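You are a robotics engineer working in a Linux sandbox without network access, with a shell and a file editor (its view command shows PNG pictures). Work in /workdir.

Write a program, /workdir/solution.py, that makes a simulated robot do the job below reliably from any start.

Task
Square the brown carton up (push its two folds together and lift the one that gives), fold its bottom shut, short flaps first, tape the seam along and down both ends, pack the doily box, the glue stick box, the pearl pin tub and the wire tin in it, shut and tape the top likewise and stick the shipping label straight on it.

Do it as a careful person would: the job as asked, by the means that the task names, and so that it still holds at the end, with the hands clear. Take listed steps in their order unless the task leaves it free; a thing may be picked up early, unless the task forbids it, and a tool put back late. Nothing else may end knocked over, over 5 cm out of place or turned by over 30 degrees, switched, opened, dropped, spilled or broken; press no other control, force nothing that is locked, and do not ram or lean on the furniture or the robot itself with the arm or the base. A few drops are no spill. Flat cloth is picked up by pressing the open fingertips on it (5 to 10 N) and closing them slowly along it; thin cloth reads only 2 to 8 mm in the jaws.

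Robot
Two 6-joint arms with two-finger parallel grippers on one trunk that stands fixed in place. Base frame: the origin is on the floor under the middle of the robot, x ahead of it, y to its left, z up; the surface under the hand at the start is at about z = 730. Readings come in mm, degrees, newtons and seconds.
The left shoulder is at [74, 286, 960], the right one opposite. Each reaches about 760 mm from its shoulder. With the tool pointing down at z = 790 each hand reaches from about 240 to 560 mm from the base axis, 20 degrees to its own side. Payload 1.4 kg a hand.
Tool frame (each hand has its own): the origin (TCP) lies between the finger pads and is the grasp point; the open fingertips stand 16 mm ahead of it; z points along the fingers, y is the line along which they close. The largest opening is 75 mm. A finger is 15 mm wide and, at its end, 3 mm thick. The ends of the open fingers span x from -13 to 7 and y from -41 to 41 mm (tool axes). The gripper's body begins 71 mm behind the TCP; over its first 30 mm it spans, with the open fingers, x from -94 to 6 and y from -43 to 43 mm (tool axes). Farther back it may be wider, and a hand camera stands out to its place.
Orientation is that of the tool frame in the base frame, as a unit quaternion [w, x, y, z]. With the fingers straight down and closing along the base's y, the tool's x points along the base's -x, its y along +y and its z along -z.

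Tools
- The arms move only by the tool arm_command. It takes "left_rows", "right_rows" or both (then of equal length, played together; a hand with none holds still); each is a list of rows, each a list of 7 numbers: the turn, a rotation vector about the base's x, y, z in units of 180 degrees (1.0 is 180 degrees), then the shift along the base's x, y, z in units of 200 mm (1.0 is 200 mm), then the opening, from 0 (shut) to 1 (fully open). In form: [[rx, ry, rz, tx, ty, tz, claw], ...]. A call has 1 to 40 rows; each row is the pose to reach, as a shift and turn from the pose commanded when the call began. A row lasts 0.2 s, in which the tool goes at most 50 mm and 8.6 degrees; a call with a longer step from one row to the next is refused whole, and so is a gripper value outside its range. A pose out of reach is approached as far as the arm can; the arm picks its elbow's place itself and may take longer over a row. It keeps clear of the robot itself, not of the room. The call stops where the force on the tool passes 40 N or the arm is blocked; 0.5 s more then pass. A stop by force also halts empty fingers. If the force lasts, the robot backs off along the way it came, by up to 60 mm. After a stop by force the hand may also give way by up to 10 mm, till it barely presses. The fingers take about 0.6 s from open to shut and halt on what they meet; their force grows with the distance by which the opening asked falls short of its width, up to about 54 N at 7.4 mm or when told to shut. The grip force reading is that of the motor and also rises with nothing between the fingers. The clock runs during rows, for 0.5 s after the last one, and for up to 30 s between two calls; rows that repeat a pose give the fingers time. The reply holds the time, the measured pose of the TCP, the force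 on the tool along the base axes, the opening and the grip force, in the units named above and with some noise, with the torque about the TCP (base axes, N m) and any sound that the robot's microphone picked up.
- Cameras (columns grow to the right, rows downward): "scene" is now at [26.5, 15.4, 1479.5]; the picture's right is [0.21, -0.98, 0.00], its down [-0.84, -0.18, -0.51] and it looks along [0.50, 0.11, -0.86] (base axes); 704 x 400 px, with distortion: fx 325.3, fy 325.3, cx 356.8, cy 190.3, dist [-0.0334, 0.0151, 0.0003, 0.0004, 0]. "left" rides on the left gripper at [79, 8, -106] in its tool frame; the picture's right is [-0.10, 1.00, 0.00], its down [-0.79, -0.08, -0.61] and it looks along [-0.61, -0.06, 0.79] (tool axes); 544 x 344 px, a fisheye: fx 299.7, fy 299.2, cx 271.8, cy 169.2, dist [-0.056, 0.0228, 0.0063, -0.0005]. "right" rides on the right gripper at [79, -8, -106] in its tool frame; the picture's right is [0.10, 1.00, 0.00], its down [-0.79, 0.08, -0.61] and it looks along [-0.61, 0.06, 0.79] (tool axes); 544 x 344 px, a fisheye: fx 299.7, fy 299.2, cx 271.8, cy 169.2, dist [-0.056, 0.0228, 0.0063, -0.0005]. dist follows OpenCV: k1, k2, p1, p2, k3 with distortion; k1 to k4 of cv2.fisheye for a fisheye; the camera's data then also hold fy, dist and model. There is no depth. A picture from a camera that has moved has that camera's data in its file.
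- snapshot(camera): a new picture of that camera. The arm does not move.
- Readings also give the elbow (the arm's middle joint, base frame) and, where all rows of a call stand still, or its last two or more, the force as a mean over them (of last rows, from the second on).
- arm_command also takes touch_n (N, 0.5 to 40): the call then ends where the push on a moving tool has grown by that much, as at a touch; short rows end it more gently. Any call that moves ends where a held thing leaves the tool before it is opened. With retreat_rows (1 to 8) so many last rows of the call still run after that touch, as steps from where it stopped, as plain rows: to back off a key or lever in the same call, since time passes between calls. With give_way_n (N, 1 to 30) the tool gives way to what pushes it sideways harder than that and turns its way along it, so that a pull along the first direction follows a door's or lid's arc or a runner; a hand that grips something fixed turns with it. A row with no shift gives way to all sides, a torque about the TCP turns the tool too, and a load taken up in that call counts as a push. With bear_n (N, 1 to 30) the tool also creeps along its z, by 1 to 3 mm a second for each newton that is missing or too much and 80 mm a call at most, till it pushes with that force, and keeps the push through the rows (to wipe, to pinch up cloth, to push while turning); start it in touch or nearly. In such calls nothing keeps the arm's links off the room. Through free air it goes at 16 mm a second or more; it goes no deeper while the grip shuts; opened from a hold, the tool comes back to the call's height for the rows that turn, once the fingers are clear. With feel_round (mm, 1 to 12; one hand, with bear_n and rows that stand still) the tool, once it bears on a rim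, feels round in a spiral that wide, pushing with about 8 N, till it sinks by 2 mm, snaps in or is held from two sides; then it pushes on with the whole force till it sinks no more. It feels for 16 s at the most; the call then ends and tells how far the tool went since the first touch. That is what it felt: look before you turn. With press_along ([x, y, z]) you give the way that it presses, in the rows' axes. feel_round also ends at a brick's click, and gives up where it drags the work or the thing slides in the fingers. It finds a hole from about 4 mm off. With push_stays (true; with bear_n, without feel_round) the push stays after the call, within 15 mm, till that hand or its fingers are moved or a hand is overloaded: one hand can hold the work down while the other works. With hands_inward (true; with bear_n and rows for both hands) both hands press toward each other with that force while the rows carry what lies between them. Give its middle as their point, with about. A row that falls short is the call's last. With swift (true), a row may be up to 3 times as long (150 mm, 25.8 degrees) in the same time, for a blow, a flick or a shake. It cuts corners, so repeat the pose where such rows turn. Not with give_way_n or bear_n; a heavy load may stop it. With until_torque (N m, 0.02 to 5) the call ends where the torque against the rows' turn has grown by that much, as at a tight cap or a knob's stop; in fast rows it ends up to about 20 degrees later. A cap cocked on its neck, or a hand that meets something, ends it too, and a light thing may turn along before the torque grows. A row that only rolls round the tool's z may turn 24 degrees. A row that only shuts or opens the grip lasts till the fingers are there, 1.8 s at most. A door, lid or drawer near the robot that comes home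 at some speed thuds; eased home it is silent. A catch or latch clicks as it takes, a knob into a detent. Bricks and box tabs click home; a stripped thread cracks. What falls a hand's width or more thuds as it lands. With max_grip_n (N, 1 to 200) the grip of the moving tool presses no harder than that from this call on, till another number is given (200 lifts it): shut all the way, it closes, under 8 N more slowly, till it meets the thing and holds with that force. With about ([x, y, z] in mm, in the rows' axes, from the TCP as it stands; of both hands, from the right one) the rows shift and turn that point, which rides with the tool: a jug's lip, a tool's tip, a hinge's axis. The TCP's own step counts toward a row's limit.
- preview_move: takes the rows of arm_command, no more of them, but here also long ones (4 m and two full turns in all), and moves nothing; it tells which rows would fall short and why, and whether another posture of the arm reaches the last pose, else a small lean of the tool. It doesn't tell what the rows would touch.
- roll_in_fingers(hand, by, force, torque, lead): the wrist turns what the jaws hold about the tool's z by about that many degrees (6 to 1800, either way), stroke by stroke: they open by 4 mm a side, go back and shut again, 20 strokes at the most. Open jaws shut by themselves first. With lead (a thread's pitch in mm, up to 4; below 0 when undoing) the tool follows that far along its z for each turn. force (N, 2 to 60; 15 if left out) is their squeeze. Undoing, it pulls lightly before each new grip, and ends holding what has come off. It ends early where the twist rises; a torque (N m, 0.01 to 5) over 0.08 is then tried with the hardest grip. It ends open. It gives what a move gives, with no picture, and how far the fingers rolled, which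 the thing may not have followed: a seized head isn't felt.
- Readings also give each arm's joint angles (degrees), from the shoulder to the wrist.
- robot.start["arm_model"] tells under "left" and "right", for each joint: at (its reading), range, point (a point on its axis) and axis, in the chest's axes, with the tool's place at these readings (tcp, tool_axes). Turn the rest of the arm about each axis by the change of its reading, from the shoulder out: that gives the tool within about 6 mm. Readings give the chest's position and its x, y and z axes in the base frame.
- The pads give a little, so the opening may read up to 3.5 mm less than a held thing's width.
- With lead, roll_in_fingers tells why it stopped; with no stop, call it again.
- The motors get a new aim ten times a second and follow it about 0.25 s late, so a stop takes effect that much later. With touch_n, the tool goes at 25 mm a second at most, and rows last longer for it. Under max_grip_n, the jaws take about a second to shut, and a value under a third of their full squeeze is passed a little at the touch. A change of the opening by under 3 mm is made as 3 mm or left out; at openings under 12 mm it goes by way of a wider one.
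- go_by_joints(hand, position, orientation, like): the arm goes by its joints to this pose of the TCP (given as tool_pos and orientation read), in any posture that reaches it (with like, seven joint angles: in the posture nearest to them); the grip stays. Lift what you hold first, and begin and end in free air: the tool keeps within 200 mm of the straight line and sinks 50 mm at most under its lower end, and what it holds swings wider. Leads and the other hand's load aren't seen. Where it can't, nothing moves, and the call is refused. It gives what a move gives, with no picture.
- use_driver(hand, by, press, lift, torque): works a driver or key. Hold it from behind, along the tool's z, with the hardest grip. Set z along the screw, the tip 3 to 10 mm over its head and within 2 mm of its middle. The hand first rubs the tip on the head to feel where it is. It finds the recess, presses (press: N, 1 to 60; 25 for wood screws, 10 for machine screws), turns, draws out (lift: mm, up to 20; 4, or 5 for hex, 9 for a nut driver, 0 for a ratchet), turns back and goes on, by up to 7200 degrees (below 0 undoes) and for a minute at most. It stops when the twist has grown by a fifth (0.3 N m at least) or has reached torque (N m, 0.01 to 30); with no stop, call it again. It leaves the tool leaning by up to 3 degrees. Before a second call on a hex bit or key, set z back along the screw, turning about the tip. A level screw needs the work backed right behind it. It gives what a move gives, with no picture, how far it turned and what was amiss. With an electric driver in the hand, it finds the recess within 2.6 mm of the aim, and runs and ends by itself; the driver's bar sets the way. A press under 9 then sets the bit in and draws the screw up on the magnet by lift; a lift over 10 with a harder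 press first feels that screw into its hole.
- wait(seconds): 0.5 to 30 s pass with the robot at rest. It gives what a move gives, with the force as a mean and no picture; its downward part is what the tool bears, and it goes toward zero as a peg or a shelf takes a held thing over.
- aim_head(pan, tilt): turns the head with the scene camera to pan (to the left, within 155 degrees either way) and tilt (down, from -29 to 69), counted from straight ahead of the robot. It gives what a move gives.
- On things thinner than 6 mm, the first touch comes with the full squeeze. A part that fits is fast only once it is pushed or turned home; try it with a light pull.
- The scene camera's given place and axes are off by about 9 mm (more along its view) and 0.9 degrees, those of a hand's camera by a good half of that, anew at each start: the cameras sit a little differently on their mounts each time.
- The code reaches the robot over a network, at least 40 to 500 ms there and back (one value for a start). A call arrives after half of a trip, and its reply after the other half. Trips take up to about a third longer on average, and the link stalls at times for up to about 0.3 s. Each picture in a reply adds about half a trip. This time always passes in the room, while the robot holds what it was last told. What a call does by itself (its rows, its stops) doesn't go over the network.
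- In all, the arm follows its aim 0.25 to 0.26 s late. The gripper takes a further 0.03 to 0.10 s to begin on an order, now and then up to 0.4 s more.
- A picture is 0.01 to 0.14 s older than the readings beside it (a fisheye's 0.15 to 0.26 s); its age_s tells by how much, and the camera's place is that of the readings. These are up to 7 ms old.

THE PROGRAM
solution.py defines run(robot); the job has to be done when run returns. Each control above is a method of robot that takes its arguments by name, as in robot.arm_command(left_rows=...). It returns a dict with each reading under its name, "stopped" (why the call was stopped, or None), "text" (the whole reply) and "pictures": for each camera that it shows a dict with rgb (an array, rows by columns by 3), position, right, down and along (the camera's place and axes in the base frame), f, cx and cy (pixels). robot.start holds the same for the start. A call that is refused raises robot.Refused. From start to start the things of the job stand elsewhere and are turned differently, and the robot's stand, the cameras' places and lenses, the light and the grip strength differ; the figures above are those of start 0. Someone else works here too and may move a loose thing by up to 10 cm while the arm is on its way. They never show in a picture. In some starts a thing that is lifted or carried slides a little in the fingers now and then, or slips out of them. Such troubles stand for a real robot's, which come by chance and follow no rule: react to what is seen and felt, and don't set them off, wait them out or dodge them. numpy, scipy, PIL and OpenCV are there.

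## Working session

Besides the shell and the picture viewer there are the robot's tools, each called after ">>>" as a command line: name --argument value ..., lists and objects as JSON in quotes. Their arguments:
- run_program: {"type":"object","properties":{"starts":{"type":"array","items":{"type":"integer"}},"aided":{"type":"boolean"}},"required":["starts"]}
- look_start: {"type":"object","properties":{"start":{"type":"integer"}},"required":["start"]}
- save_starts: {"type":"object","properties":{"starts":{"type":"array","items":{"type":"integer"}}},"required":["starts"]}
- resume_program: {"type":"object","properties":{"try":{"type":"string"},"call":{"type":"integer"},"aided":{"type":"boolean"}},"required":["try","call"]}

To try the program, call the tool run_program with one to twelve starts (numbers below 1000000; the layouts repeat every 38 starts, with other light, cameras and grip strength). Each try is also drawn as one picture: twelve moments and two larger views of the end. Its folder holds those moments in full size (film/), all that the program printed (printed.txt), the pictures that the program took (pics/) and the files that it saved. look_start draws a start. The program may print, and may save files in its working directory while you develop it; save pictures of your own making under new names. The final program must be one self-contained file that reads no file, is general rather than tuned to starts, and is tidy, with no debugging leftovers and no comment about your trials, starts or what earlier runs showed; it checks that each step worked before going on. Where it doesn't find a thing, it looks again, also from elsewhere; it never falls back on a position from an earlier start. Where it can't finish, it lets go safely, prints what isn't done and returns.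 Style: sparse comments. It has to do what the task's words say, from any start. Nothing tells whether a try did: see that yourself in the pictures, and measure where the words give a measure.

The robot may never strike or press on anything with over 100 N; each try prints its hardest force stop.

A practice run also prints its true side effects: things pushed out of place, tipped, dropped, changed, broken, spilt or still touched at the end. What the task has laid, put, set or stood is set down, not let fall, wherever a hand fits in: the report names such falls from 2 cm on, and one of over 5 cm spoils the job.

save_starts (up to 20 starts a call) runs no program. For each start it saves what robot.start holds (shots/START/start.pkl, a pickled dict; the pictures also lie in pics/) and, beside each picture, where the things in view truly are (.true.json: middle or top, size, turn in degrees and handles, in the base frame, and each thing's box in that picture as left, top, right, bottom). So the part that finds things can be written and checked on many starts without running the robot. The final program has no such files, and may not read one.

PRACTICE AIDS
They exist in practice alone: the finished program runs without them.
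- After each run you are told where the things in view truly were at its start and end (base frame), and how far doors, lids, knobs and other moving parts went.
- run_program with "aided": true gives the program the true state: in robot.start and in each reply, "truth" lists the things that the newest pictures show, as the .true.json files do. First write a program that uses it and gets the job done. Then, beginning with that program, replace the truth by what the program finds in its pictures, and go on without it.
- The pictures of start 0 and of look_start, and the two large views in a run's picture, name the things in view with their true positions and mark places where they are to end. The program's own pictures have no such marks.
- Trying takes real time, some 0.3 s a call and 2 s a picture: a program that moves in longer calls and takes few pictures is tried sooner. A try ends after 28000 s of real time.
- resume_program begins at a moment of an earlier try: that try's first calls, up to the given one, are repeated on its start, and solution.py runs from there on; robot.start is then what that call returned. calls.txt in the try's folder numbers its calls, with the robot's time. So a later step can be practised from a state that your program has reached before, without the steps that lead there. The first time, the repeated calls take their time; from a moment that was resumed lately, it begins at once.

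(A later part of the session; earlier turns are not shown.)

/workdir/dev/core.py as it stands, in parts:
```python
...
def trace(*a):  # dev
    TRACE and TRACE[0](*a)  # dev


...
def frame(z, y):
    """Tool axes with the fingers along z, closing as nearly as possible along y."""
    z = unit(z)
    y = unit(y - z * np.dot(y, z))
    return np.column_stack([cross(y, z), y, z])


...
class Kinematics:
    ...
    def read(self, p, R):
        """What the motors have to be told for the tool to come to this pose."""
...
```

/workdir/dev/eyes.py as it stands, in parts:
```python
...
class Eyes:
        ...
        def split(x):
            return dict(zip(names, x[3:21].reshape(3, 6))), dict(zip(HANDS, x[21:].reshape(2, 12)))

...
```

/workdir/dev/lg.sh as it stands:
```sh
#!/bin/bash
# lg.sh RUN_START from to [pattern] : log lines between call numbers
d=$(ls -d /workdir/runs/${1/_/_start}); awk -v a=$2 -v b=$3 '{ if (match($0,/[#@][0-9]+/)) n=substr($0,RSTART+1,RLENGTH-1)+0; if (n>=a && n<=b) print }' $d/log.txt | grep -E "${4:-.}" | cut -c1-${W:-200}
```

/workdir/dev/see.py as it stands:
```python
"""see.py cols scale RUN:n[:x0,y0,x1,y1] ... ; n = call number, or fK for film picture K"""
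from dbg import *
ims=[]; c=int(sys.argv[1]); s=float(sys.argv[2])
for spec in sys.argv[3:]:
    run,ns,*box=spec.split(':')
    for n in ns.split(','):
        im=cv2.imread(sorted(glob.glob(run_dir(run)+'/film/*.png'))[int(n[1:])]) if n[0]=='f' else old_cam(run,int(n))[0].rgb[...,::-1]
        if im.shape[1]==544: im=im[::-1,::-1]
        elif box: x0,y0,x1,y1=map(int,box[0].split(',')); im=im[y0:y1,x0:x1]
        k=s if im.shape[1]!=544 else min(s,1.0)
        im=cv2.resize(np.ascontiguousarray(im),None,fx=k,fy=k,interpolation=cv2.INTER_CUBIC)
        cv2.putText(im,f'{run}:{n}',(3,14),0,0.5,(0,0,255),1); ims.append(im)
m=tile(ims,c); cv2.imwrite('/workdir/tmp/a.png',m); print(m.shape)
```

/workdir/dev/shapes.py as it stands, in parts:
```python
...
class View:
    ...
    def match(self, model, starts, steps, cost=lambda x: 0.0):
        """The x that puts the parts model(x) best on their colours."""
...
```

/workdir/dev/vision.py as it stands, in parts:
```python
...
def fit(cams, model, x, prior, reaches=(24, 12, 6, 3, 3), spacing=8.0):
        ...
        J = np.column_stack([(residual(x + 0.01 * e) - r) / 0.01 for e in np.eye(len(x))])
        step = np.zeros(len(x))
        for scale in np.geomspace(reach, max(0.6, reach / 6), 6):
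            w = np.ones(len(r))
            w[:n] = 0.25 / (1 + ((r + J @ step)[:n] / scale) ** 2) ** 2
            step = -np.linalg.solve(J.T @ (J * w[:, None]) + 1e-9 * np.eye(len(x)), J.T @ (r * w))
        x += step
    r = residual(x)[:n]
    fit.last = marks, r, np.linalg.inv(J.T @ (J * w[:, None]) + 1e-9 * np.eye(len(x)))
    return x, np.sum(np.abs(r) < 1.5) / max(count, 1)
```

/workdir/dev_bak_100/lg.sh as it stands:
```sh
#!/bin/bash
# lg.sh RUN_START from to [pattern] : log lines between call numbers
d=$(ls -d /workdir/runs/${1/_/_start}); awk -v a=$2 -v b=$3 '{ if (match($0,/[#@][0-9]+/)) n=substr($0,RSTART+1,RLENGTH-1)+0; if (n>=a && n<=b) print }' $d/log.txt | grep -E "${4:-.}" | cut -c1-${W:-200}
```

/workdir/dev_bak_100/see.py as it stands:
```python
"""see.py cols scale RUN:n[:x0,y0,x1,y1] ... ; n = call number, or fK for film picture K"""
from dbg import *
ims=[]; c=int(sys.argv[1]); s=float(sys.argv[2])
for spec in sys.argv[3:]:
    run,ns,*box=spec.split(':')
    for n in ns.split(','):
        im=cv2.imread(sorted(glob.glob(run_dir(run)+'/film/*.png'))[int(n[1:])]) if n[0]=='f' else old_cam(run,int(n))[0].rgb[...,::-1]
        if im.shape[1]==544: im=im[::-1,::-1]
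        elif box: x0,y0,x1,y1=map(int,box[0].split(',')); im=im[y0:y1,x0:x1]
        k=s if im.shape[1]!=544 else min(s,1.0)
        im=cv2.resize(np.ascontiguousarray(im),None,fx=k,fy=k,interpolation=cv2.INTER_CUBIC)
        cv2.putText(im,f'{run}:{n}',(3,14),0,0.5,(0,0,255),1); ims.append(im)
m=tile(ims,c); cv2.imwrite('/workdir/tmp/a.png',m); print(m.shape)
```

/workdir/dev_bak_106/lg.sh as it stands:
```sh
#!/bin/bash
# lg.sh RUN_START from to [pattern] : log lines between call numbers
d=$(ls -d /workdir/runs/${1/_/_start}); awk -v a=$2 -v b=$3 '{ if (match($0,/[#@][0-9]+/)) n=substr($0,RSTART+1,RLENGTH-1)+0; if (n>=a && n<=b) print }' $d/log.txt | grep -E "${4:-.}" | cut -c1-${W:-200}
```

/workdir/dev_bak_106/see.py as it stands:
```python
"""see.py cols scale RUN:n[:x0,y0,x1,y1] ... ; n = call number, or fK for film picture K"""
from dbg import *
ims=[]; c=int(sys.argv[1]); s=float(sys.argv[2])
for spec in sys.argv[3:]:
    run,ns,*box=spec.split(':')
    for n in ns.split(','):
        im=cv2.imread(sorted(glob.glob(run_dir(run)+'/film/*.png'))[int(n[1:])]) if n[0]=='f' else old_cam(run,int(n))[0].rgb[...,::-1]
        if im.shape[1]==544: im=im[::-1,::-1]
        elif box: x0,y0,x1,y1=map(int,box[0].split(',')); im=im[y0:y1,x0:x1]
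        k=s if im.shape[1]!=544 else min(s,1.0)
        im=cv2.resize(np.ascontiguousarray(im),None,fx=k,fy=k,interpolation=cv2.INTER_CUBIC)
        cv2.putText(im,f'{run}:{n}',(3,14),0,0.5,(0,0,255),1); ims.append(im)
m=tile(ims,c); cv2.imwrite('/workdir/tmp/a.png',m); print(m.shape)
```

```bash
cd /workdir; cat dev/shapes.py dev/pack.py
```

```text
from vision import *
from scipy.ndimage import binary_fill_holes, map_coordinates

CELL = 4.0
PALE = 0.3  # paper and walls are less brown than this
GRID = np.stack(np.meshgrid(np.arange(60, 960, CELL), np.arange(-720, 640, CELL), [TABLE], indexing='ij'), -1)[:, :, 0]


def block(x, y, length, width, low, high):
    edge = np.linspace(-0.5, 0.5, 5)
    ring = [(a, b) for a in edge for b in edge if max(abs(a), abs(b)) == 0.5]
    return np.array([(x + a * length, y + b * width, z) for a, b in ring for z in (low, high)])


def drum(x, y, radius, low, high):
    return np.array([vec(x, y, z) + heading(a) * radius for a in range(0, 360, 15) for z in (low, high)])


# The convex coloured parts of each thing, in its own frame.
PARTS = {DOILIES: [('pink', block(0, 0, 105, 54, 0, 32))], GLUE: [('purple', block(0, 0, 108, 40, 0, 22))],
         TUB: [('teal', drum(0, 0, 26, 27, 35))], TIN: [('yellow', drum(0, 0, 25.5, 0, 26))],
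         GUN: [('teal', drum(36.5, 10, 36.5, 55, 55)), ('teal', block(-90, -17, 127, 20, 11, 47))],
         UPTURNED_GUN: [('teal', np.minimum(drum(36.5, -10, 34, 54, 54), (99, -20, 99))), ('teal', block(-95, 17, 117, 19, 8, 42))],
         LABEL: [('white', block(0, 0, 76, 114, 75, 75))] * 2 + [('black', block(0, 26, 110, 108, 75, 75))],
         FLAT: [('card', block(70, 0, 347, 232, 0, 7))]}


def placed(name, x):
    T, at = turn(Z, x[2]).T, vec(x[0], x[1], TABLE)
    return [(colour, at + pts @ T) for colour, pts in PARTS[name]]


def climb(score, x, steps, finest):
    x, scale = np.array(x, float), 1.0
    best = score(x)
    while scale > finest:
        moved = False
        for step in np.diag(steps)[np.flatnonzero(steps)] * scale:
            for sign in (1, -1):
                while (value := score(x + sign * step)) > best + 1e-3:
                    x, best, moved = x + sign * step, value, True
        scale /= 1 if moved else 2
    return x


def table_tint(cams):
    """The colour of the bare table in one camera's pictures."""
    tints = []
    for cam in cams:
        px = np.stack(np.meshgrid(*(np.arange(0, n, 3) for n in cam.rgb.shape[1::-1])), -1)
        tint = chroma(cv2.blur(cam.rgb, (3, 3)))[::3, ::3]
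        good = (cam.rays(px)[..., 2] < -0.2) & (np.abs(cam.on_plane(px, TABLE)[..., :2] - (450, -50)) < (220, 400)).all(2)
        tints.append(tint[good & (cam.rgb[::3, ::3].mean(2) > 85) & (np.abs(tint).max(2) < 0.3)])
    tint = np.vstack(tints)
    warmth = tint[:, 0] - tint[:, 1]
    return np.median(tint[warmth < np.percentile(warmth, 10) + 0.08], 0)


def cells(points):
    """The map's row and column of each point."""
    index = np.rint((points[..., :2] - GRID[0, 0, :2]) / CELL).astype(int)
    return tuple(np.moveaxis(np.clip(index, 0, np.array(GRID.shape[:2]) - 1), -1, 0))


def room_in(mask):
    """For each cell of a map, how far it lies inside the mask."""
    return cv2.distanceTransform(np.pad(mask, 1).astype(np.uint8), cv2.DIST_L2, 5)[1:-1, 1:-1] * CELL


class View:
    """The colours in a picture, counted from the table's, for laying outlines over them."""

    def __init__(self, cam, reference, backdrop=False):
        self.cam, self.backdrop = cam, backdrop
        self.tint = (chroma(cam.rgb) - reference).astype(np.float32)
        self.light = cam.rgb.mean(2, dtype=np.float32)
        soft = cv2.blur(self.tint, (3, 3))
        self.table = (soft[..., 0] - soft[..., 1] < 0.12) & (np.linalg.norm(soft, axis=2) < 0.2) & (self.light > 70)
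        self.level = float(np.median(self.light[self.table])) if self.table.sum() > 500 else 180.0
        self.table &= (self.light > self.level / 2) & (self.light < 249)
        self.dark = (self.light < self.level * 0.55) & (np.linalg.norm(soft, axis=2) < 0.36)
        self.shares, self.sums = {}, {}
        cam.warmth = (self.tint[..., 0] - self.tint[..., 1]) / 0.78

    def share(self, colour):
        """How much of each pixel has this colour; print on it counts with it."""
        if colour not in self.shares:
            if colour in ('white', 'black'):
                share = np.clip((self.light / self.level - 0.6) / 0.5, 0, 1) * (np.linalg.norm(self.tint, axis=2) < 0.4)
                share = 1 - share if colour == 'black' else share
            else:
                value, floor = self.measure(colour)
                pale = PALE if colour == 'card' else 0.0
                peak, low = (f(cv2.blur(value, (2, 2)), np.ones((5, 5))) for f in (cv2.dilate, cv2.erode))
                low = np.minimum(low, pale)
                share = np.clip((value - low) / (np.maximum(peak, floor) - low) * 1.5 - 0.25, 0, 1) * (peak > pale * 1.2)
            if colour != 'black':
                solid = (share > 0.5).astype(np.uint8)
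                solid = solid if colour == 'white' else cv2.morphologyEx(solid, cv2.MORPH_CLOSE, np.ones((3, 3)))
                solid = solid if colour == 'white' else binary_fill_holes(solid).astype(np.uint8)
                share = np.maximum(share, cv2.erode(solid, np.ones((3, 3))))
            self.shares[colour] = share.astype(np.float32)
        return self.shares[colour]

    def measure(self, colour):
        """A value that is high on this colour, and the least that a clear patch of it has."""
        red, blue = self.tint[..., 0], self.tint[..., 1]
        lit = np.clip(self.light / 25 - 1, 0, 1)
        if colour == 'teal':
            glossy = np.minimum(-red - blue, 0.3) * (red < -0.03) * (self.light > 0.6 * self.level)
            return np.maximum(-red * lit, glossy), 0.3
        if colour == 'paper':
            return np.clip(0.62 - red + blue, 0, 0.3) * ~self.dark * (self.light > 0.8 * self.level), 0.3
        magenta = np.maximum(0.8 * red + 0.6 * blue, 0) * lit
        warm = np.maximum(0.5 * red - 0.87 * blue, 0) * lit
        weight = (magenta if colour in ('pink', 'purple') else warm) ** 4
        core = cv2.blur(self.tint * weight[..., None], (5, 5)) / (cv2.blur(weight, (5, 5)) + 1e-9)[..., None]
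        if colour in ('pink', 'purple'):
            hue = np.degrees(np.arctan2(core[..., 1] + 0.1, core[..., 0] - 0.08))
            low, high = (-8, 33) if colour == 'pink' else (33, 80)
            return magenta * (low < hue) * (hue < high), 0.2
        hue, strength = np.degrees(np.arctan2(core[..., 1], core[..., 0])), np.linalg.norm(core, axis=2)
        yellow = (-95 < hue) & (hue < -68) & (strength > 0.5)
        if colour == 'yellow':
            return warm * yellow, 0.6
        brown = warm * (-85 < hue) * (hue < -38) * ~yellow * ~self.dark
        return (np.maximum(brown - 0.55, 0), 0.22) if colour == 'tape' else (np.minimum(brown, 0.5), 0.46)

    def inside(self, colour, pts):
        """Within the outline of a convex body: pixels of that colour, pixels that are surely not, and all."""
        if colour not in self.sums:
            share = self.share(colour)
            bare = cv2.dilate(self.table.astype(np.uint8), np.ones((5, 5))) > 0
            against = (1 - share) * np.where(bare | (colour in ('white', 'black')), 1, np.where(self.dark, 0.05, 0.3))
            telling = np.logical_not(self.backdrop) if colour == 'card' else 1
            self.sums[colour] = [np.cumsum(np.pad(a * telling, 1), 1) for a in (share, against)]
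        hull = cv2.convexHull(self.cam.project(pts).astype(np.float32))[:, 0].astype(float)
        hull = np.vstack([hull, hull[:1]])
        along = np.r_[0, np.cumsum(np.linalg.norm(np.diff(hull, axis=0), axis=1))]
        at = np.union1d(along, np.linspace(0, along[-1], int(min(along[-1] / 1.5, 600)) + 2))
        x, y = (np.interp(at, along, hull[:, k]) for k in (0, 1))
        dy, x, y = np.diff(y), (x[1:] + x[:-1]) / 2, (y[1:] + y[:-1]) / 2
        return vec(*(map_coordinates(a, [y + 1, x + 0.5], order=1, mode='nearest') @ dy for a in self.sums[colour]), x @ dy)

    def cover(self, parts):
        return sum(self.inside(colour, pts) for colour, pts in parts)

    def match(self, model, starts, steps, cost=lambda x: 0.0):
        """The x that puts the parts model(x) best on their colours."""
        def score(x):
            right, wrong, _ = self.cover(model(x))
            return right - wrong - cost(x)

        rough = [climb(score, x, steps, 0.4) for x in sorted(starts, key=score)[-6:]]
        return climb(score, max(rough, key=score), np.array(steps) / 4, 0.1)

    def blobs(self, colour, height, least=25):
        """The patches of a colour: their place at this height and their pixel count."""
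        count, _, stats, middles = cv2.connectedComponentsWithStats((self.share(colour) > 0.5).astype(np.uint8))
        return [(self.cam.on_plane(middles[k], TABLE + height), stats[k, 4]) for k in range(1, count)
                if stats[k, 4] >= least and self.cam.rays(middles[k])[2] < -0.1]

    def plan(self, picture, height=0.0):
        """The picture as a map of the plane at this height."""
        px = self.cam.project(GRID + Z * height).astype(np.float32)
        ahead = (GRID + Z * height - self.cam.p) @ self.cam.R[:, 2] > 30
        return cv2.remap(picture.astype(np.float32), px[..., 0], px[..., 1], cv2.INTER_LINEAR) * ahead

    def label_starts(self, allowed):
        """Where a white patch of the label's size has black on three sides."""
        white = self.plan(self.share('white'), 75)
        near = GRID[:45, :45] - GRID[22, 22] + Z * TABLE
        best = []
        for yaw in range(-180, 0, 10):
            feeder, label = (gaps(near, part[None]) for part in prisms(LABEL, 0 * Z, yaw))
            paper, rim = label < -2, (label > 4) & (feeder < -4)
            fit = cv2.filter2D(white, -1, paper / paper.sum() - rim / rim.sum()) * allowed(GRID)
            best.append((fit.max(), *GRID.reshape(-1, 3)[fit.argmax(), :2], yaw))
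        return [max(best)[1:]]

    def worth(self, name, x):
        """From 0 to 1: how well the picture shows the thing at this place."""
        parts = placed(name, x)
        right, wrong, area = self.cover(parts[:1] if name == LABEL else parts)
        if name == LABEL:
            black, _, top = self.inside(*parts[2])
            return right / area * min(1, black / top / 0.36)
        return (right + (area - right - wrong) / 4) / area

    def refine(self, name, starts):
        return self.match(lambda x: placed(name, x), starts, (6, 6, 0 if name in ROUND else 6))

    def locate(self, name, allowed):
        """The likeliest place (x, y, yaw) of a thing on the table, after its worth."""
        if name == LABEL:
            x = self.refine(name, self.label_starts(allowed))
            return self.worth(name, x), x
        colour, pts = PARTS[name][0]
        middle = pts.mean(0)
        turns = (0,) if name in ROUND else range(0, 360, 8) if name in (GUN, UPTURNED_GUN) else range(-160, 0, 45)
        found = [(0.0, np.zeros(3))]
        for at, count in self.blobs(colour, middle[2]):
            starts = [vec(*(at - turn(Z, yaw) @ middle)[:2], yaw) for yaw in turns]
            if allowed(at) and 0.25 < count / self.inside(*placed(name, starts[0])[0])[2] < 1.9:
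                x = self.refine(name, starts)
                explained = min(1, self.inside(*placed(name, x)[0])[0] / count * 1.15)
                found.append((self.worth(name, x) * explained ** 2, x))
        worth, x = max(found, key=lambda f: f[0])
        if name == FLAT and wrap(x[2]) > 0:
            x = x + vec(*(heading(x[2]) * WIDTH)[:2], 180)
        return worth, vec(*x[:2], wrap(x[2]))
from tape import *

HAND_FOR = {DOILIES: 'left', GLUE: 'left', TUB: 'right', TIN: 'right'}
# In the carton: the middle along and across, the height of the bed, and the hand's pitch and roll.
BED = {GLUE: (-22, 37, FLOOR, -3, 18), DOILIES: (-30, -20, FLOOR, -3, -8),
       TIN: (-62, -16, FLOOR + 32, -4, -3), TUB: (-4, -16, FLOOR + 32, -2, -3)}
OFF_CENTRE = {GLUE: (17, 6, -5), DOILIES: (25,), TUB: (0,), TIN: (0,)}
GRIP_HEIGHT = {GLUE: 23, DOILIES: 30, TUB: 29, TIN: 24}
UPRIGHT, ANY_PITCH = (-3, 2, 7), (-25, -15, -3, *range(5, 51, 5), 53, 56, 58)


def wide(name):
    return min(75, SIZE[name][1] + 22)


def paper_on(view, c, yaw):
    """The largest pale patch on the shut carton's top: its turn against the carton, and its size in labels."""
    top = np.stack(np.meshgrid(np.arange(-96, 97), np.arange(-68, 69), [LOW + 2]), -1)[:, :, 0]
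    px = view.cam.project(c + top @ turn(Z, yaw).T).astype(np.float32)
    pale = cv2.remap(view.cam.warmth, px[..., 0], px[..., 1], cv2.INTER_LINEAR) < 0.6
    rims = cv2.findContours(cv2.morphologyEx(pale.astype(np.uint8), cv2.MORPH_OPEN, np.ones((5, 5))), cv2.RETR_EXTERNAL, cv2.CHAIN_APPROX_NONE)[0]
    if not rims:
        return 0.0, 0.0
    rim = max(rims, key=cv2.contourArea)
    return wrap(cv2.minAreaRect(rim)[2], 90), cv2.contourArea(rim) / (114 * 76)


class Packer(Dragger):
    held = None  # the item in a hand: its name, and its middle and axes in the tool's frame

    def grasps(self, name, c, yaw, pitches, blocks):
        """The hand's poses for taking an item at this place among these prisms, the best first."""
        kin = self.rig.kin[HAND_FOR[name]]
        ahead = bearing(c - kin.base)
        found = []
        for way, pitch in product(ahead + np.arange(-90, 91, 15) if name in ROUND else (yaw, yaw + 180), pitches):
            R = down(way, pitch)
            offsets = (-2, -7, -12, -16) if pitch > 15 else OFF_CENTRE[name]
            for off in offsets:
                p = c + heading(way) * off + Z * max(GRIP_HEIGHT[name], pitch - 31)
                margin = kin.margin(p, R)
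                if margin > 5 and kin.margin(p + Z * 45, R) > 2:
                    room = min(clearance(p + Z * up, R, wide(name), blocks) for up in (0, 45))
                    if room > 3:
                        found.append((min(margin, 18) + 2 * min(room, 14) - abs(pitch + 3) / 2 - abs(wrap(way - ahead)) / 30
                                      - (2.5 if pitch > 15 else 1) * (offsets[0] - off), p, R))
                        break
        return [g[1:] for g in sorted(found, key=lambda g: -g[0])]

    def take(self, name, p, R):
        rig, h = self.rig, HAND_FOR[name]
        c, yaw = self.eyes.places[name]
        high = Z * max(170, self.eyes.blocks(POSTER)[:, 6].max() + 20)
        rig.follow({h: [(*rig.eased(h, p + high, R), 75), rig.eased(h, p + Z * 90, R, 6), (p + Z * 45, R)]}, step=40, spin=8)
        seen, turned = self.eyes.confirm(h, name, np.interp(-R[2, 2], (0.6, 0.9), (0.3, 0.75)))
        T = turn(Z, 0 if name in ROUND else turned - yaw)
        p, R = seen + T @ (p - c), T @ R
        aim = p + rig.lag(h) * [1, 1, 0]
        if not rig.feel(h, [(aim + Z * 35, R, wide(name)), (aim, R, wide(name))], 12, 7):
            rig.settle(h, p, step=4, touch_n=12)
        if rig.pose(h)[0][2] > p[2] + 7:
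            raise Upset(f'the hand met something over the {name}')
        rig.grip(h, 0, 7)
        rig.grip(h, 0, 18)
        if not -8 < rig.opening(h) - SIZE[name][1] < 4:
            raise Upset(f"the {name} isn't in the fingers")
        p, R = rig.pose(h)
        self.eyes.places[name] = seen, bearing(R[:, 1]) - 90
        self.held = name, R.T @ (seen + Z * SIZE[name][2] / 2 - p) * [1, 0, 1], R.T @ turn(Z, self.eyes.places[name][1])
        rig.move(h, p + Z * 25, R, step=12, carrying=True)

    def holding(self, c, yaw):
        """The hand's pose with the held item standing at this place."""
        name, middle, frame_in_hand = self.held
        R = turn(Z, yaw) @ frame_in_hand.T
        return c + Z * SIZE[name][2] / 2 - R @ middle, R

    def headroom(self, goal):
        """The least height at which the held item gets to a pose of the hand, or None."""
        name, middle, frame_in_hand = self.held
        h = HAND_FOR[name]
        blocks = self.eyes.blocks(name)
        base = block(0, 0, *SIZE[name][:2], *[-SIZE[name][2] / 2] * 2) @ frame_in_hand.T + middle
        start = self.rig.aim[h][0] - Z * 25, self.rig.aim[h][1]
        for up in (25, 50, 75, 95):
            way = [(p + Z * up, R) for p, R in (blend(start, goal, t) for t in np.linspace(0, 1, 9))]
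            if all(self.rig.kin[h].margin(p, R) > 1 and clearance(p, R, SIZE[name][1], blocks) > 3
                   and gaps(p + base @ R.T, blocks).min() > 6 for p, R in way[1:]):
                return up
        return None

    def spot(self, room, later):
        """A place (c, yaw, height on the way) for the held item, where it can best be taken from among the later prisms."""
        name = self.held[0]
        kin, blocks = self.rig.kin[HAND_FOR[name]], self.eyes.blocks(name)
        here, spots = self.eyes.places[name][0], []
        for c in GRID[::4, ::4][room[::4, ::4] > SIZE[name][1] / 2 + 10]:
            reach = np.linalg.norm((c - kin.base)[:2])
            for aside in (0, -30, 30, -60, 60) if 230 < reach < 660 else ():
                yaw = bearing(c - kin.base) + aside
                free = room[cells(footprint(prisms(name, c, yaw), 30))].min()
                if free > 8:
                    spots.append((np.linalg.norm(c - here) / 5 + 2 * max(0, reach - 500) + 2 * max(0, 290 - c[0])
                                  + 2 * max(0, 32 - free) + abs(aside) / 4, c, yaw))
        usable = []
        for _, c, yaw in sorted(spots, key=lambda s: s[0])[:800]:
            p, R = self.holding(c, yaw)
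            if kin.margin(p, R) > 6 and clearance(p, R, wide(name), blocks) > 5 and (up := self.headroom((p, R))):
                usable.append((c, yaw, up))
                if self.grasps(name, c, yaw, UPRIGHT, later):
                    return usable[-1]
                if len(usable) > 40:
                    break
        return usable[0] if usable else None

    def set_down(self, c, yaw, up):
        rig, name = self.rig, self.held[0]
        h = HAND_FOR[name]
        p, R = self.holding(c, yaw)
        rig.follow({h: [(rig.aim[h][0] + Z * (up - 25), rig.aim[h][1]), (p + Z * up, R), (p + Z * 15, R)]}, step=25, carrying=True)
        rig.feel(h, [(p - Z * 3, R)], 6, 9, 4)
        rig.grip(h, wide(name))
        self.held = None
        self.eyes.places[name] = c, yaw
        rig.rise(h, 120)

    def relocate(self, name, avoid, later):
        """Moves an item to bare table outside the prisms to avoid; returns whether it could."""
        eyes = self.eyes
        eyes.survey([name])
        c, yaw = eyes.places[name]
        own = gaps(GRID, prisms(name, c, yaw)) < 32
        room = room_in((eyes.bare | own & eyes.extent) & (gaps(GRID, np.vstack([avoid, eyes.blocks(name)])) > 10))
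        ways = self.grasps(name, c, yaw, ANY_PITCH, eyes.blocks(name))
        if not ways:
            return False
        self.take(name, *ways[0])
        spot = self.spot(room, later)
        self.set_down(*spot or (*eyes.places[name], 25))
        self.home(HAND_FOR[name])
        return spot is not None

    def draw_out(self, name):
        """Draws an item that can't be picked up well to where it can; returns whether it could."""
        blocks = self.eyes.blocks(name)
        for pitches in (UPRIGHT, ANY_PITCH[::2]):
            if plan := self.drag_plan(name, self.eyes.places[name][0] + Z * SIZE[name][2],
                                      lambda *at: self.grasps(name, *at, pitches, blocks), blocks):
                self.drag(name, *plan)
                self.home()
                return True
        return False

    def stow(self, c, yaw, check):
        """Lowers the held item into the open carton."""
        rig = self.rig
        name, middle, frame_in_hand = self.held
        h = HAND_FOR[name]
        u, v = axes(yaw)
        along, across, bed, pitch, roll = BED[name]
        R = turn(u, roll) @ down(yaw, pitch)
        along += OFF_CENTRE[name][0] - np.clip(-np.dot(frame_in_hand[:, 0], middle), min(OFF_CENTRE[name]), OFF_CENTRE[name][0])
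        low = np.abs((R @ frame_in_hand)[2]) @ vec(*SIZE[name]) / 2
        p = c + u * along + v * across + Z * (bed + low) - R @ middle

        def over(height):
            aside = v * across * np.interp(height, (0, 20, 130), (0, -0.1, -0.9))
            lean = turn(u, roll * np.interp(height, (35, 130), (1, 0)))
            return rig.eased(h, p + Z * height + aside, lean @ down(yaw, pitch * np.interp(height, (45, 100), (1, 0))), 6)

        top = 190 - bed
        rig.follow({h: [rig.eased(h, rig.aim[h][0] * [1, 1, 0] + Z * (p[2] + top + 10), rig.aim[h][1]), over(top)]}, carrying=True)
        check()
        rig.follow({h: [over(height) for height in (150, 130, 100, 70, 45)]}, step=14, carrying=True)
        p = p + rig.lag(h) * [0.7, 0.7, 0]
        rig.feel(h, [over(height) for height in (25, 12, -4)], 8, 16)
        if rig.pose(h)[0][2] > p[2] + 14:
            rig.follow({h: [over(height) for height in (45, 70, 100, 130, top)]}, step=20, carrying=True)
            raise Upset(f'the {name} caught on something in the carton')
        rig.grip(h, SIZE[name][1] + 8)
        self.held = None
        rig.follow({h: [over(height) for height in (20, 45, 70, 100, 130, top)]}, step=20)

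    def packed(self, name, c, yaw):
        """Whether the hand's camera shows the item in the carton; if so, it is struck off the things on the table."""
        rig, h = self.rig, HAND_FOR[name]
        rig.move(h, *rig.eased(h, c + Z * 215 - heading(yaw) * 40, down(yaw), 6), 75, step=40)
        view = self.eyes.view(h)
        self.home(h)
        inside = c + block(0, 0, LENGTH, WIDTH, FLOOR, SHORT_HEIGHT) @ turn(Z, yaw).T
        colour, pts = PARTS[name][0]
        if view.inside(colour, inside)[0] > 0.15 * view.inside(colour, c + pts)[2]:
            del self.eyes.places[name]
        return name not in self.eyes.places


class Labeller(Hands):
    def pinch(self, centre, way, pitch):
        """The left hand's pose, jaws above each other, on the near end of a label that points this way."""
        u, v = axes(way)
        R = down(way + 40, pitch) @ turn(Z, 90)
        return centre - u * 44 - v * 15 - R[:, 2] * 13, R

    def take_label(self):
        """Returns the hand's pitch, and its pose in the label's frame."""
        rig, eyes = self.rig, self.eyes
        c, yaw = eyes.places[LABEL]
        pitch = max(range(64, 50, -3), key=lambda pitch: min(rig.kin['left'].margin(*self.pinch(c + Z * 75, yaw + 90, pitch)), 8))
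        p, R = self.pinch(c + Z * 75, yaw + 90, pitch)
        ahead = heading(yaw + 130)
        rig.follow({'left': [(*rig.eased('left', p - ahead * 70 + Z * 90, R), 50), (p - ahead * 50 + Z * 20, R)]}, step=40, spin=8)
        c, yaw = eyes.confirm('left', LABEL, 0.4)
        p, R = self.pinch(c + Z * 75, yaw + 90, pitch)
        rig.move('left', p - ahead * 25 + Z * 5, R, 26, step=8)
        rig.move('left', p + rig.lag('left'), step=5, touch_n=10)
        rig.grip('left', 0)
        u, T = heading(yaw + 90), turn(Z, yaw + 90)
        p, R = rig.pose('left')
        hold = T.T @ (p - c - Z * 75) * [1, 1, 0] + Z * 13 * math.cos(math.radians(pitch)), T.T @ R
        rig.follow({'left': [(p + Z * up - u * back, R) for up, back in ((8, 20), (28, 60), (110, 70))]}, step=8)
        return hold

    def lay_label(self, c, yaw, hold):
        """Lays the held label on the carton's top, far end first, and pins it with the right hand."""
        rig = self.rig
        u, v = axes(yaw)
        T = turn(Z, yaw)
        middle = c - v * 22 + Z * (LOW + BOARD / 2)
        p, R = middle + T @ hold[0] + Z * 7 - u * 10 - v * 4, T @ hold[1]
        upright_hand = down(yaw + 90, 12, 12)

        def finger(along, across, up, force=0):
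            tip = middle + u * along + v * across + Z * up
            return *self.press('right', tip - upright_hand[:, 2] * 16, upright_hand, -Z * force, tip), 0

        rig.follow({'left': [rig.eased('left', p + Z * 125 + u * 20, R, 6), (p + Z * 80 + u * 20, R)]}, step=25)
        rig.follow({'left': [(p + Z * up + u * ahead, R) for up, ahead in ((60, 14), (40, 8), (20, 2), (2, 0))]}, step=8)
        rig.follow({'right': [finger(60, -20, 110), finger(28, 0, 25)]}, step=40)
        rig.move('right', *finger(28, 0, 4, 5), step=6)
        self.bear('right', 8)
        back = -heading(yaw + 40)
        rig.follow({'left': [(p + Z * 5, R, 12)] * 2})
        rig.follow({'left': [(p + back * away + Z * up, R) for away, up in ((15, 6), (40, 8), (70, 50))]}, step=6)

        def holder(up, force=0):
            R, tip = down(yaw, 32, -40), middle - u * 80 + v * 75 + Z * up
            return *self.press('left', tip - R[:, 2] * 16, R, -Z * force, tip), 0

        rig.follow({'left': [(p + back * 60 + v * 90 + Z * 90, R), holder(70), holder(15)]})
        rig.move('left', *holder(6, 12), step=6)
        self.bear('left', 12)
        level = np.dot(rig.pose('right')[0] + upright_hand[:, 2] * 16 - middle, Z)
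        path = []
        for across in (0, -15, 15, -30, 30):
            for along in (52, -52):
                path += [finger(0, across, level + 8), finger(0, across, level, 5), finger(along, across, level, 5),
                         finger(along, across, level + 8)]
        rig.follow({'right': [finger(28, 0, level + 8), *path, finger(0, 0, 50)]}, step=14)
        rig.follow({'left': [holder(40)]})
```

```bash
cd /workdir; cat > build.py <<'E'
"""Joins the dev modules into one file."""
import re, sys, ast
HEAD = '''"""Erects a carton, tapes its bottom, packs four items, tapes its top and labels it.

Lengths are in mm and angles in degrees, in the base frame. A pose is (position, axes); a place on the table is (c, yaw).
In the carton's frame u runs along its seam, from left to right, and v across it, away from the robot.
"""
import math
import re
from contextlib import suppress
from functools import partial
from itertools import product

import cv2
import numpy as np
from scipy.ndimage import binary_fill_holes, map_coordinates
from scipy.spatial.transform import Rotation as Rot
'''
PARTS = [('core', 'Arms and cameras'), ('room', 'Things and the room between them'), ('vision', "The carton's outline"),
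         ('shapes', 'Colours'), ('eyes', 'Finding things'), ('job', 'Handling the carton'), ('tape', 'Taping'),
         ('pack', 'Packing and labelling'), ('main', 'The job')]
out = HEAD
for name, title in PARTS:
    lines = [l for l in open(f'/workdir/dev/{name}.py').read().split('\n')
             if not (re.match(r'(from \S+ )?import ', l) or l.endswith('# dev') or l.strip().startswith(('trace(', 'fit.last')))]
    body = re.sub(r'\n{4,}', '\n\n\n', '\n'.join(lines)).strip('\n')
    out += f'\n\n# --- {title} ---\n\n' + ('\n' if body.startswith(('def ', 'class ')) else '') + body + '\n'
ast.parse(out)
open('/workdir/final.py', 'w').write(out)
tree = ast.parse(out)
names = [n.id for n in ast.walk(tree) if isinstance(n, ast.Name) and isinstance(n.ctx, ast.Load)] + [n.attr for n in ast.walk(tree) if isinstance(n, ast.Attribute) and isinstance(n.ctx, ast.Load)]
defs = [n.name for n in ast.walk(tree) if isinstance(n, (ast.FunctionDef, ast.ClassDef))] + [n.id for n in ast.walk(tree) if isinstance(n, ast.Name) and isinstance(n.ctx, ast.Store)] + [n.attr for n in ast.walk(tree) if isinstance(n, ast.Attribute) and isinstance(n.ctx, ast.Store)]
top = [n.name for n in tree.body if isinstance(n, (ast.FunctionDef, ast.ClassDef))]
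print(len(out.split('\n')), 'lines; longest', max(map(len, out.split('\n'))), '; unused:', sorted(set(defs) - set(names) - {'__init__', 'run', '_'}), '; twice:', {n for n in top if top.count(n) > 1})
E
python3 build.py; python3 -m pyflakes final.py 2>&1 | head; python3 -c "import final"; W=170; cd dev; W=220 ./lg.sh 115_13 225 300 | cut -c1-230 | head -90
```

```text
2244 lines; longest 146 ; unused: [] ; twice: set()
python3.13: No module named pyflakes
  #225 take_gun:94<park:168  R [ 457.8 -434.2  829.8] F[ 0.3 -0.2 -4.6] o21.8   
  #226 carry_gun:110<park:169  R [ 499.5 -457.3  830.8] F[-2.9  1.5 -4.4] o21.8   
  #227 lay_gun:134<park:170  R [ 501.3 -458.8  783.1] F[-0.3 -0.9 -3.9] o21.8   
  #228 lay_gun:135<park:170 {'touch_n': 15} R [ 501.  -458.7  761.7] F[-0.6 -0.1 -2. ] o21.8   
  #229 lay_gun:138<park:170  R [ 499.6 -461.5  759.4] F[ 0.4  0.  -1.5] o21.8   
  #230 lay_gun:139<park:170 {'max_grip_n': 200} R [ 499.8 -460.2  759.9] F[-0.4  0.2 -0.7] o54.8   
  #231 lay_gun:140<park:170  R [ 499.4 -459.1  851.5] F[-0.7  0.7 -0.8] o54.8   
  #232 park:177<attempt:15  R [ 271.1 -441.2  999.9] F[ 3.1 -1.5  1.2] o54.8   
@234 locate tape gun worth 0.82 [ 513.9 -399.2   64.4] err [3.9 1.8] -0.6 0.3s
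@234 locate upturned tape gun worth 0.22 [ 459.3 -289.8  139. ] err [-50.7 111.2] 74.0 0.1s
== 5 taping the bottom call 234 t427 | c[359, -105, 846] y-46 t90 bbf=50 fbf=53 ftf=2 lbf=89 lw=87 rbf=91
@235 carton [416.4 -55.2] -45.2 skew 85.8 [90.  90.  56.  71.8] agree 0.73 err [3.4 2.5] 0.8 -1.4 | c[359, -105, 846] y-46 t90 bbf=50 fbf=53 ftf=2 lbf=89 lw=87 rbf=91 0.1s
@236 locate tape gun worth 0.82 [ 512.1 -399.1   65.8] err [2.1 1.9] 0.8 0.2s
@236 locate upturned tape gun worth 0.22 [ 460.4 -291.   141. ] err [-49.6 110. ] 76.0 0.1s
@237 carton [416.6 -55.2] -45.3 skew 85.4 [90. 90. 55. 72.] agree 0.73 err [3.6 2.6] 0.7 -1.8 | c[359, -105, 846] y-46 t90 bbf=50 fbf=53 ftf=2 lbf=89 lw=87 rbf=91 0.2s
  #238 take_gun:80<tape_seam:189  R [ 507.9 -457.3  813.3] F[ 0.2 -0.2  0.4] o69.7   
  #239 view:36<confirm:113 {'seconds': 0.5} L [ 278.4  400.3 1001.5] F[ 0.4  0.6 -0.3] o75.0 R [ 507.8 -457.2  813.3] F[0.7 0.2 0.5] o69.7   
@240 confirm tape gun  err [2.5 0.2] -0.1
  #241 take_gun:83<tape_seam:189 {'touch_n': 15} R [ 504.7 -454.5  760.2] F[-0.1 -0.3  1.2] o55.9   
  #242 take_gun:87<tape_seam:189 {'max_grip_n': 200} R [ 505.1 -454.4  760.1] F[ 1.8 -1.2  2.6] o21.8   
  #243 take_gun:94<tape_seam:189  R [ 507.8 -454.   831.7] F[ 4.9 -2.9 -5.4] o21.8   
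  #244 tape:172<tape_seam:190  R [ 507.9 -453.5  901.2] F[-1.2  0.3 -3.9] o21.8   
  #245 tape:173<tape_seam:190  L [ 367.8    1.1 1035. ] F[-0.7  0.9 -0.2] o55.0   
@246 expect [ 1.1  0.  -0.1] c[359, -105, 846] y-46 t90 bbf=50 fbf=53 ftf=2 lbf=89 lw=87 rbf=91
  #247 tape:176<tape_seam:190  L [370.5   1.8 962.3] F[ 1.3 -0.9 -1.2] o70.8   
  #248 tape:177<tape_seam:190  L [362.2   6.8 900.6] F[-2.6  3.3 16. ] o54.3   
  #249 bear:60<tape:178 {'seconds': 0.5} L [362.3   6.7 900.7] F[-3.2  3.4 16. ] o54.3 R [ 508.2 -453.8  901.7] F[ 0.7 -0.2 -3.2] o21.8   
  #250 bear:64<tape:178  L [362.3   6.6 900.5] F[-2.3  2.6 19.1] o54.3   
  #251 bear:60<tape:178 {'seconds': 0.5} L [362.2   6.6 900.4] F[-1.4  2.5 19.9] o54.3 R [ 508.3 -454.1  901.7] F[ 0.4 -0.6 -5.4] o21.8   
  #252 tape:179<tape_seam:190  R [ 565.9 -209.1 1022.5] F[ 1.4 -0.6 -2.5] o21.8   
  #253 draw:169<tape:180  L [363.3   4.5 901.8] F[-3.8  5.2 17.9] o54.6 R [ 538.4 -185.4 1021.2] F[ 7.1 -6.8 -3.2] o21.8   
  ~ wall [104.7  -3.  -53.4] 9.82748107149751
  #254 HEARD rip draw:169<tape:183
  #254 draw:169<tape:183  L [362.1   6.3 900.5] F[-1.5  2.8 16.1] o54.6 R [ 500.8 -145.3 1106.4] F[-0.1 -0.8 -4.1] o21.8   
  #255 HEARD snap, rip draw:169<tape:185
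  #255 draw:169<tape:185  L [362.3   6.2 900.4] F[-1.   2.9 15.3] o54.6 R [ 467.2 -115.1 1097.4] F[-0.7 -0.7  4.6] o21.8   
  ~ top [72.5 -8.   6.6] [-0.7 -0.7  4.6]
  #256 HEARD rip draw:169<tape:189
  #256 draw:169<tape:189  L [362.2   6.2 900.4] F[-0.5  3.  15.9] o54.6 R [ 423.   -68.4 1099. ] F[ 1.6 -0.1  2.2] o21.8   
  #257 HEARD rip tape:193<tape_seam:190
  #257 tape:193<tape_seam:190  L [418.6  39.3 947.8] F[-2.4  0.9 -0.6] o0.0   
  #258 tape:194<tape_seam:190  L [416.5  43.7 902.8] F[-2.3  2.9 20.2] o0.0   
  #259 bear:60<tape:195 {'seconds': 0.5} L [416.5  43.6 902.8] F[-2.4  3.3 18. ] o0.0 R [ 422.4  -67.1 1098.8] F[-0.5 -0.5  1.9] o21.8   
  #260 bear:64<tape:195  L [416.5  43.6 902.8] F[-1.9  2.5 19. ] o0.0   
  #261 bear:60<tape:195 {'seconds': 0.5} L [416.5  43.5 902.8] F[-1.2  2.3 18.6] o0.0 R [ 422.4  -67.1 1098.8] F[0.5 0.1 1.6] o21.8   
  #262 bear:64<tape:195  L [416.5  43.5 903. ] F[-1.8  3.  17.1] o0.0   
  #263 bear:60<tape:195 {'seconds': 0.5} L [416.5  43.5 903. ] F[-3.2  3.1 18.1] o0.0 R [ 422.4  -67.1 1098.8] F[-0.5 -1.   0.7] o21.8   
  #264 HEARD rip, rip, rip draw:169<tape:196
  #264 draw:169<tape:196  L [416.4  43.4 903.3] F[-1.4  2.  15.3] o0.0 R [ 302.4   54.5 1085.1] F[ 0.4 -1.3  2.6] o21.8   
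  #265 HEARD rip draw:169<tape:198
  #265 draw:169<tape:198  L [416.4  43.3 903.3] F[-1.4  1.7 16. ] o0.0 R [ 228.7  130.5 1012. ] F[ 0.4 -0.1 -2.3] o21.8   
  #266 HEARD rip draw:169<tape:200
  #266 draw:169<tape:200  L [414.7  43.8 902.6] F[ 0.7 -1.1 18. ] o0.0 R [ 235.6  120.7 1012.7] F[-3.7  6.3 -4.9] o21.8   
  #267 draw:169<tape:201  L [414.7  43.7 902.6] F[ 0.9  0.1 18.8] o0.0 R [235.9 122.4 978. ] F[-4.8  3.5 -2.2] o21.8   
  ~ left wall [-113.8   -1.9  -54.4] -5.863885344239892 -3.6135331627648384
  #268 draw:169<tape:205  L [414.8  43.6 902.7] F[ 0.5  0.  17.7] o0.0 R [249.1 111.1 993.2] F[-3.2  5.8 -4.2] o21.8   
  #269 HEARD snap draw:169<tape:205
  #269 draw:169<tape:205  L [414.8  43.6 902.6] F[ 0.9  0.5 17.2] o0.0 R [ 259.5  100.2 1003.7] F[-4.7  7.2 -4.9] o21.8   
  #270 draw:169<tape:205  L [414.9  43.6 902.6] F[ 0.3 -0.5 18.4] o0.0 R [ 271.3   87.6 1015.4] F[-4.4  5.2 -3.5] o21.8   
  #271 draw:169<tape:205  L [414.9  43.6 902.6] F[ 0.7  0.1 16.8] o0.0 R [ 285.    76.6 1025.7] F[-4.3  3.7 -3.9] o21.8   
  #272 draw:169<tape:206  L [415.6  42.1 903.2] F[-1.6  1.1 17.3] o0.0 R [ 266.9   92.8 1021.3] F[-0.1 -2.5 -3.4] o21.8   
  #273 tape:207<tape_seam:190  L [454.  100.5 972.7] F[-5.2  0.3  0.1] o0.0   
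  #274 tape:208<tape_seam:190  L [ 278.8  400.8 1002.2] F[-0.6 -1.3 -1. ] o0.0   
  #276 tape:209<tape_seam:190  R [ 569.2 -221.6 1156.6] F[-4.7  0.3 -6.5] o21.8   
  #277 park_gun:182<tape_seam:191  R [ 507.4 -450.6  965.2] F[-1.  0. -6.] o21.8   
  #278 lay_gun:134<park_gun:183  R [ 509.  -450.2  786.4] F[ 0.5 -0.4 -2.9] o21.8   
  #279 lay_gun:135<park_gun:183 {'touch_n': 15} R [ 509.2 -447.6  767.5] F[-1.8  1.7 -2.4] o21.8   
  #280 lay_gun:138<park_gun:183  R [ 509.9 -447.5  766.6] F[-2.   1.  -0.8] o21.8   
  #281 lay_gun:139<park_gun:183 {'max_grip_n': 200} R [ 509.6 -447.1  766.4] F[ 1.2 -1.6 -1. ] o54.8   
  #282 lay_gun:140<park_gun:183  R [ 512.1 -446.1  854.9] F[-0.9 -0.2  0.1] o54.8   
  #283 tape_seam:192<attempt:15  R [ 270. -440.  999.] F[ 2.1 -1.9  2. ] o54.8   
@285 carton [415.2 -56.2] -45.4 skew 86.1 [90.  90.  90.  90.5] agree 0.78 err [4.3 2.4] -0.4 -1.3 | c[358, -107, 846] y-45 t90 bbf=90 fbf=90 ftf=2 lbf=90 lw=87 rbf=91 0.1s
  #287 taped:216<tape_seam:193  L [285.9  83.4 927.4] F[-0.3 -0.5  1. ] o75.0   
  #288 view:36<taped:217 {'seconds': 0.5} L [285.9  83.5 927.3] F[-0.9  0.   1. ] o75.0 R [ 270.3 -440.3 1000. ] F[-1.1  0.5 -0.5] o54.8   
  #290 taped:218<tape_seam:193  L [ 280.   394.9 1002.3] F[-1.2 -1.4 -2.3] o75.0   
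  #291 anchor left moved [-0.7  5.  -0.4] taped:218<tape_seam:193
  #292 taped:216<tape_seam:193  R [ 502.9 -207.5  927.6] F[-4.6  0.3 -1. ] o73.7   
  #293 view:36<taped:217 {'seconds': 0.5} L [ 279.2  400.  1001.9] F[-0.1 -0.9  0.7] o75.0 R [ 502.9 -207.3  927.5] F[-1.8 -0.6  0.6] o73.7   
  #295 taped:218<tape_seam:193  R [ 270.  -441.7 1001.9] F[ 0.7 -0.4  0.3] o73.7   
@296 taped [0.96, 0.56, 0.67] 0.3s
!! #296 Upset the tape doesn't run along the whole seam and down both ends tape_seam:194<attempt:15
  #297 withdraw:26<attempt:18 {'seconds': 1.5} L [ 279.2  400.  1001.9] F[0.3 0.1 0.8] o75.0 R [ 269.7 -440.4  999.6] F[ 0.7 -1.2  0. ] o73.7   
  #298 withdraw:37<attempt:18 {'max_grip_n': 200} L [ 279.2  400.  1001.9] F[0.4 0.1 0. ] o75.0 R [ 269.6 -440.4  999.6] F[ 0.6 -0.8 -0.1] o73.7   
  #299 withdraw:38<attempt:18  L [ 279.2  400.  1001.9] F[-0.2 -0.5  0.6] o75.0 R [ 269.6 -440.4  999.6] F[ 0.2 -0.4  0.1] o73.7   
@300 carton [414.3 -56.1] -45.5 skew 85.7 [90.  90.  78.  90.2] agree 0.78 err [3.3 2.6] -0.5 -1.7 | c[358, -107, 846] y-45 t90 bbf=90 fbf=90 ftf=2 lbf=90 lw=87 rbf=91 0.1s
```

```bash
cd /workdir/dev; python3 see.py 3 1.2 115_13:285:230,60,560,300 115_13:289,294 115_13:348:230,60,560,300 115_13:352,357; grep -n "snap" ../runs/115_start*/log.txt | grep HEARD | cut -c1-120
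```

```text
(688, 1632, 3)
../runs/115_start12/log.txt:286:  #259 HEARD snap draw:169<tape:205
../runs/115_start12/log.txt:522:  #471 HEARD snap draw:169<tape:205
../runs/115_start13/log.txt:272:  #255 HEARD snap, rip draw:169<tape:185
../runs/115_start13/log.txt:294:  #269 HEARD snap draw:169<tape:205
../runs/115_start13/log.txt:366:  #333 HEARD snap draw:169<tape:205
../runs/115_start13/log.txt:600:  #546 HEARD snap draw:169<tape:205
../runs/115_start21/log.txt:290:  #267 HEARD snap draw:169<tape:205
../runs/115_start21/log.txt:527:  #481 HEARD snap draw:169<tape:205
../runs/115_start24/log.txt:264:  #243 HEARD snap draw:169<tape:205
../runs/115_start24/log.txt:499:  #457 HEARD snap draw:169<tape:205
../runs/115_start5/log.txt:275:  #252 HEARD snap draw:169<tape:205
../runs/115_start5/log.txt:509:  #464 HEARD snap draw:169<tape:205
../runs/115_start6/log.txt:263:  #243 HEARD snap draw:169<tape:205
../runs/115_start6/log.txt:594:  #545 HEARD snap draw:169<tape:205
```

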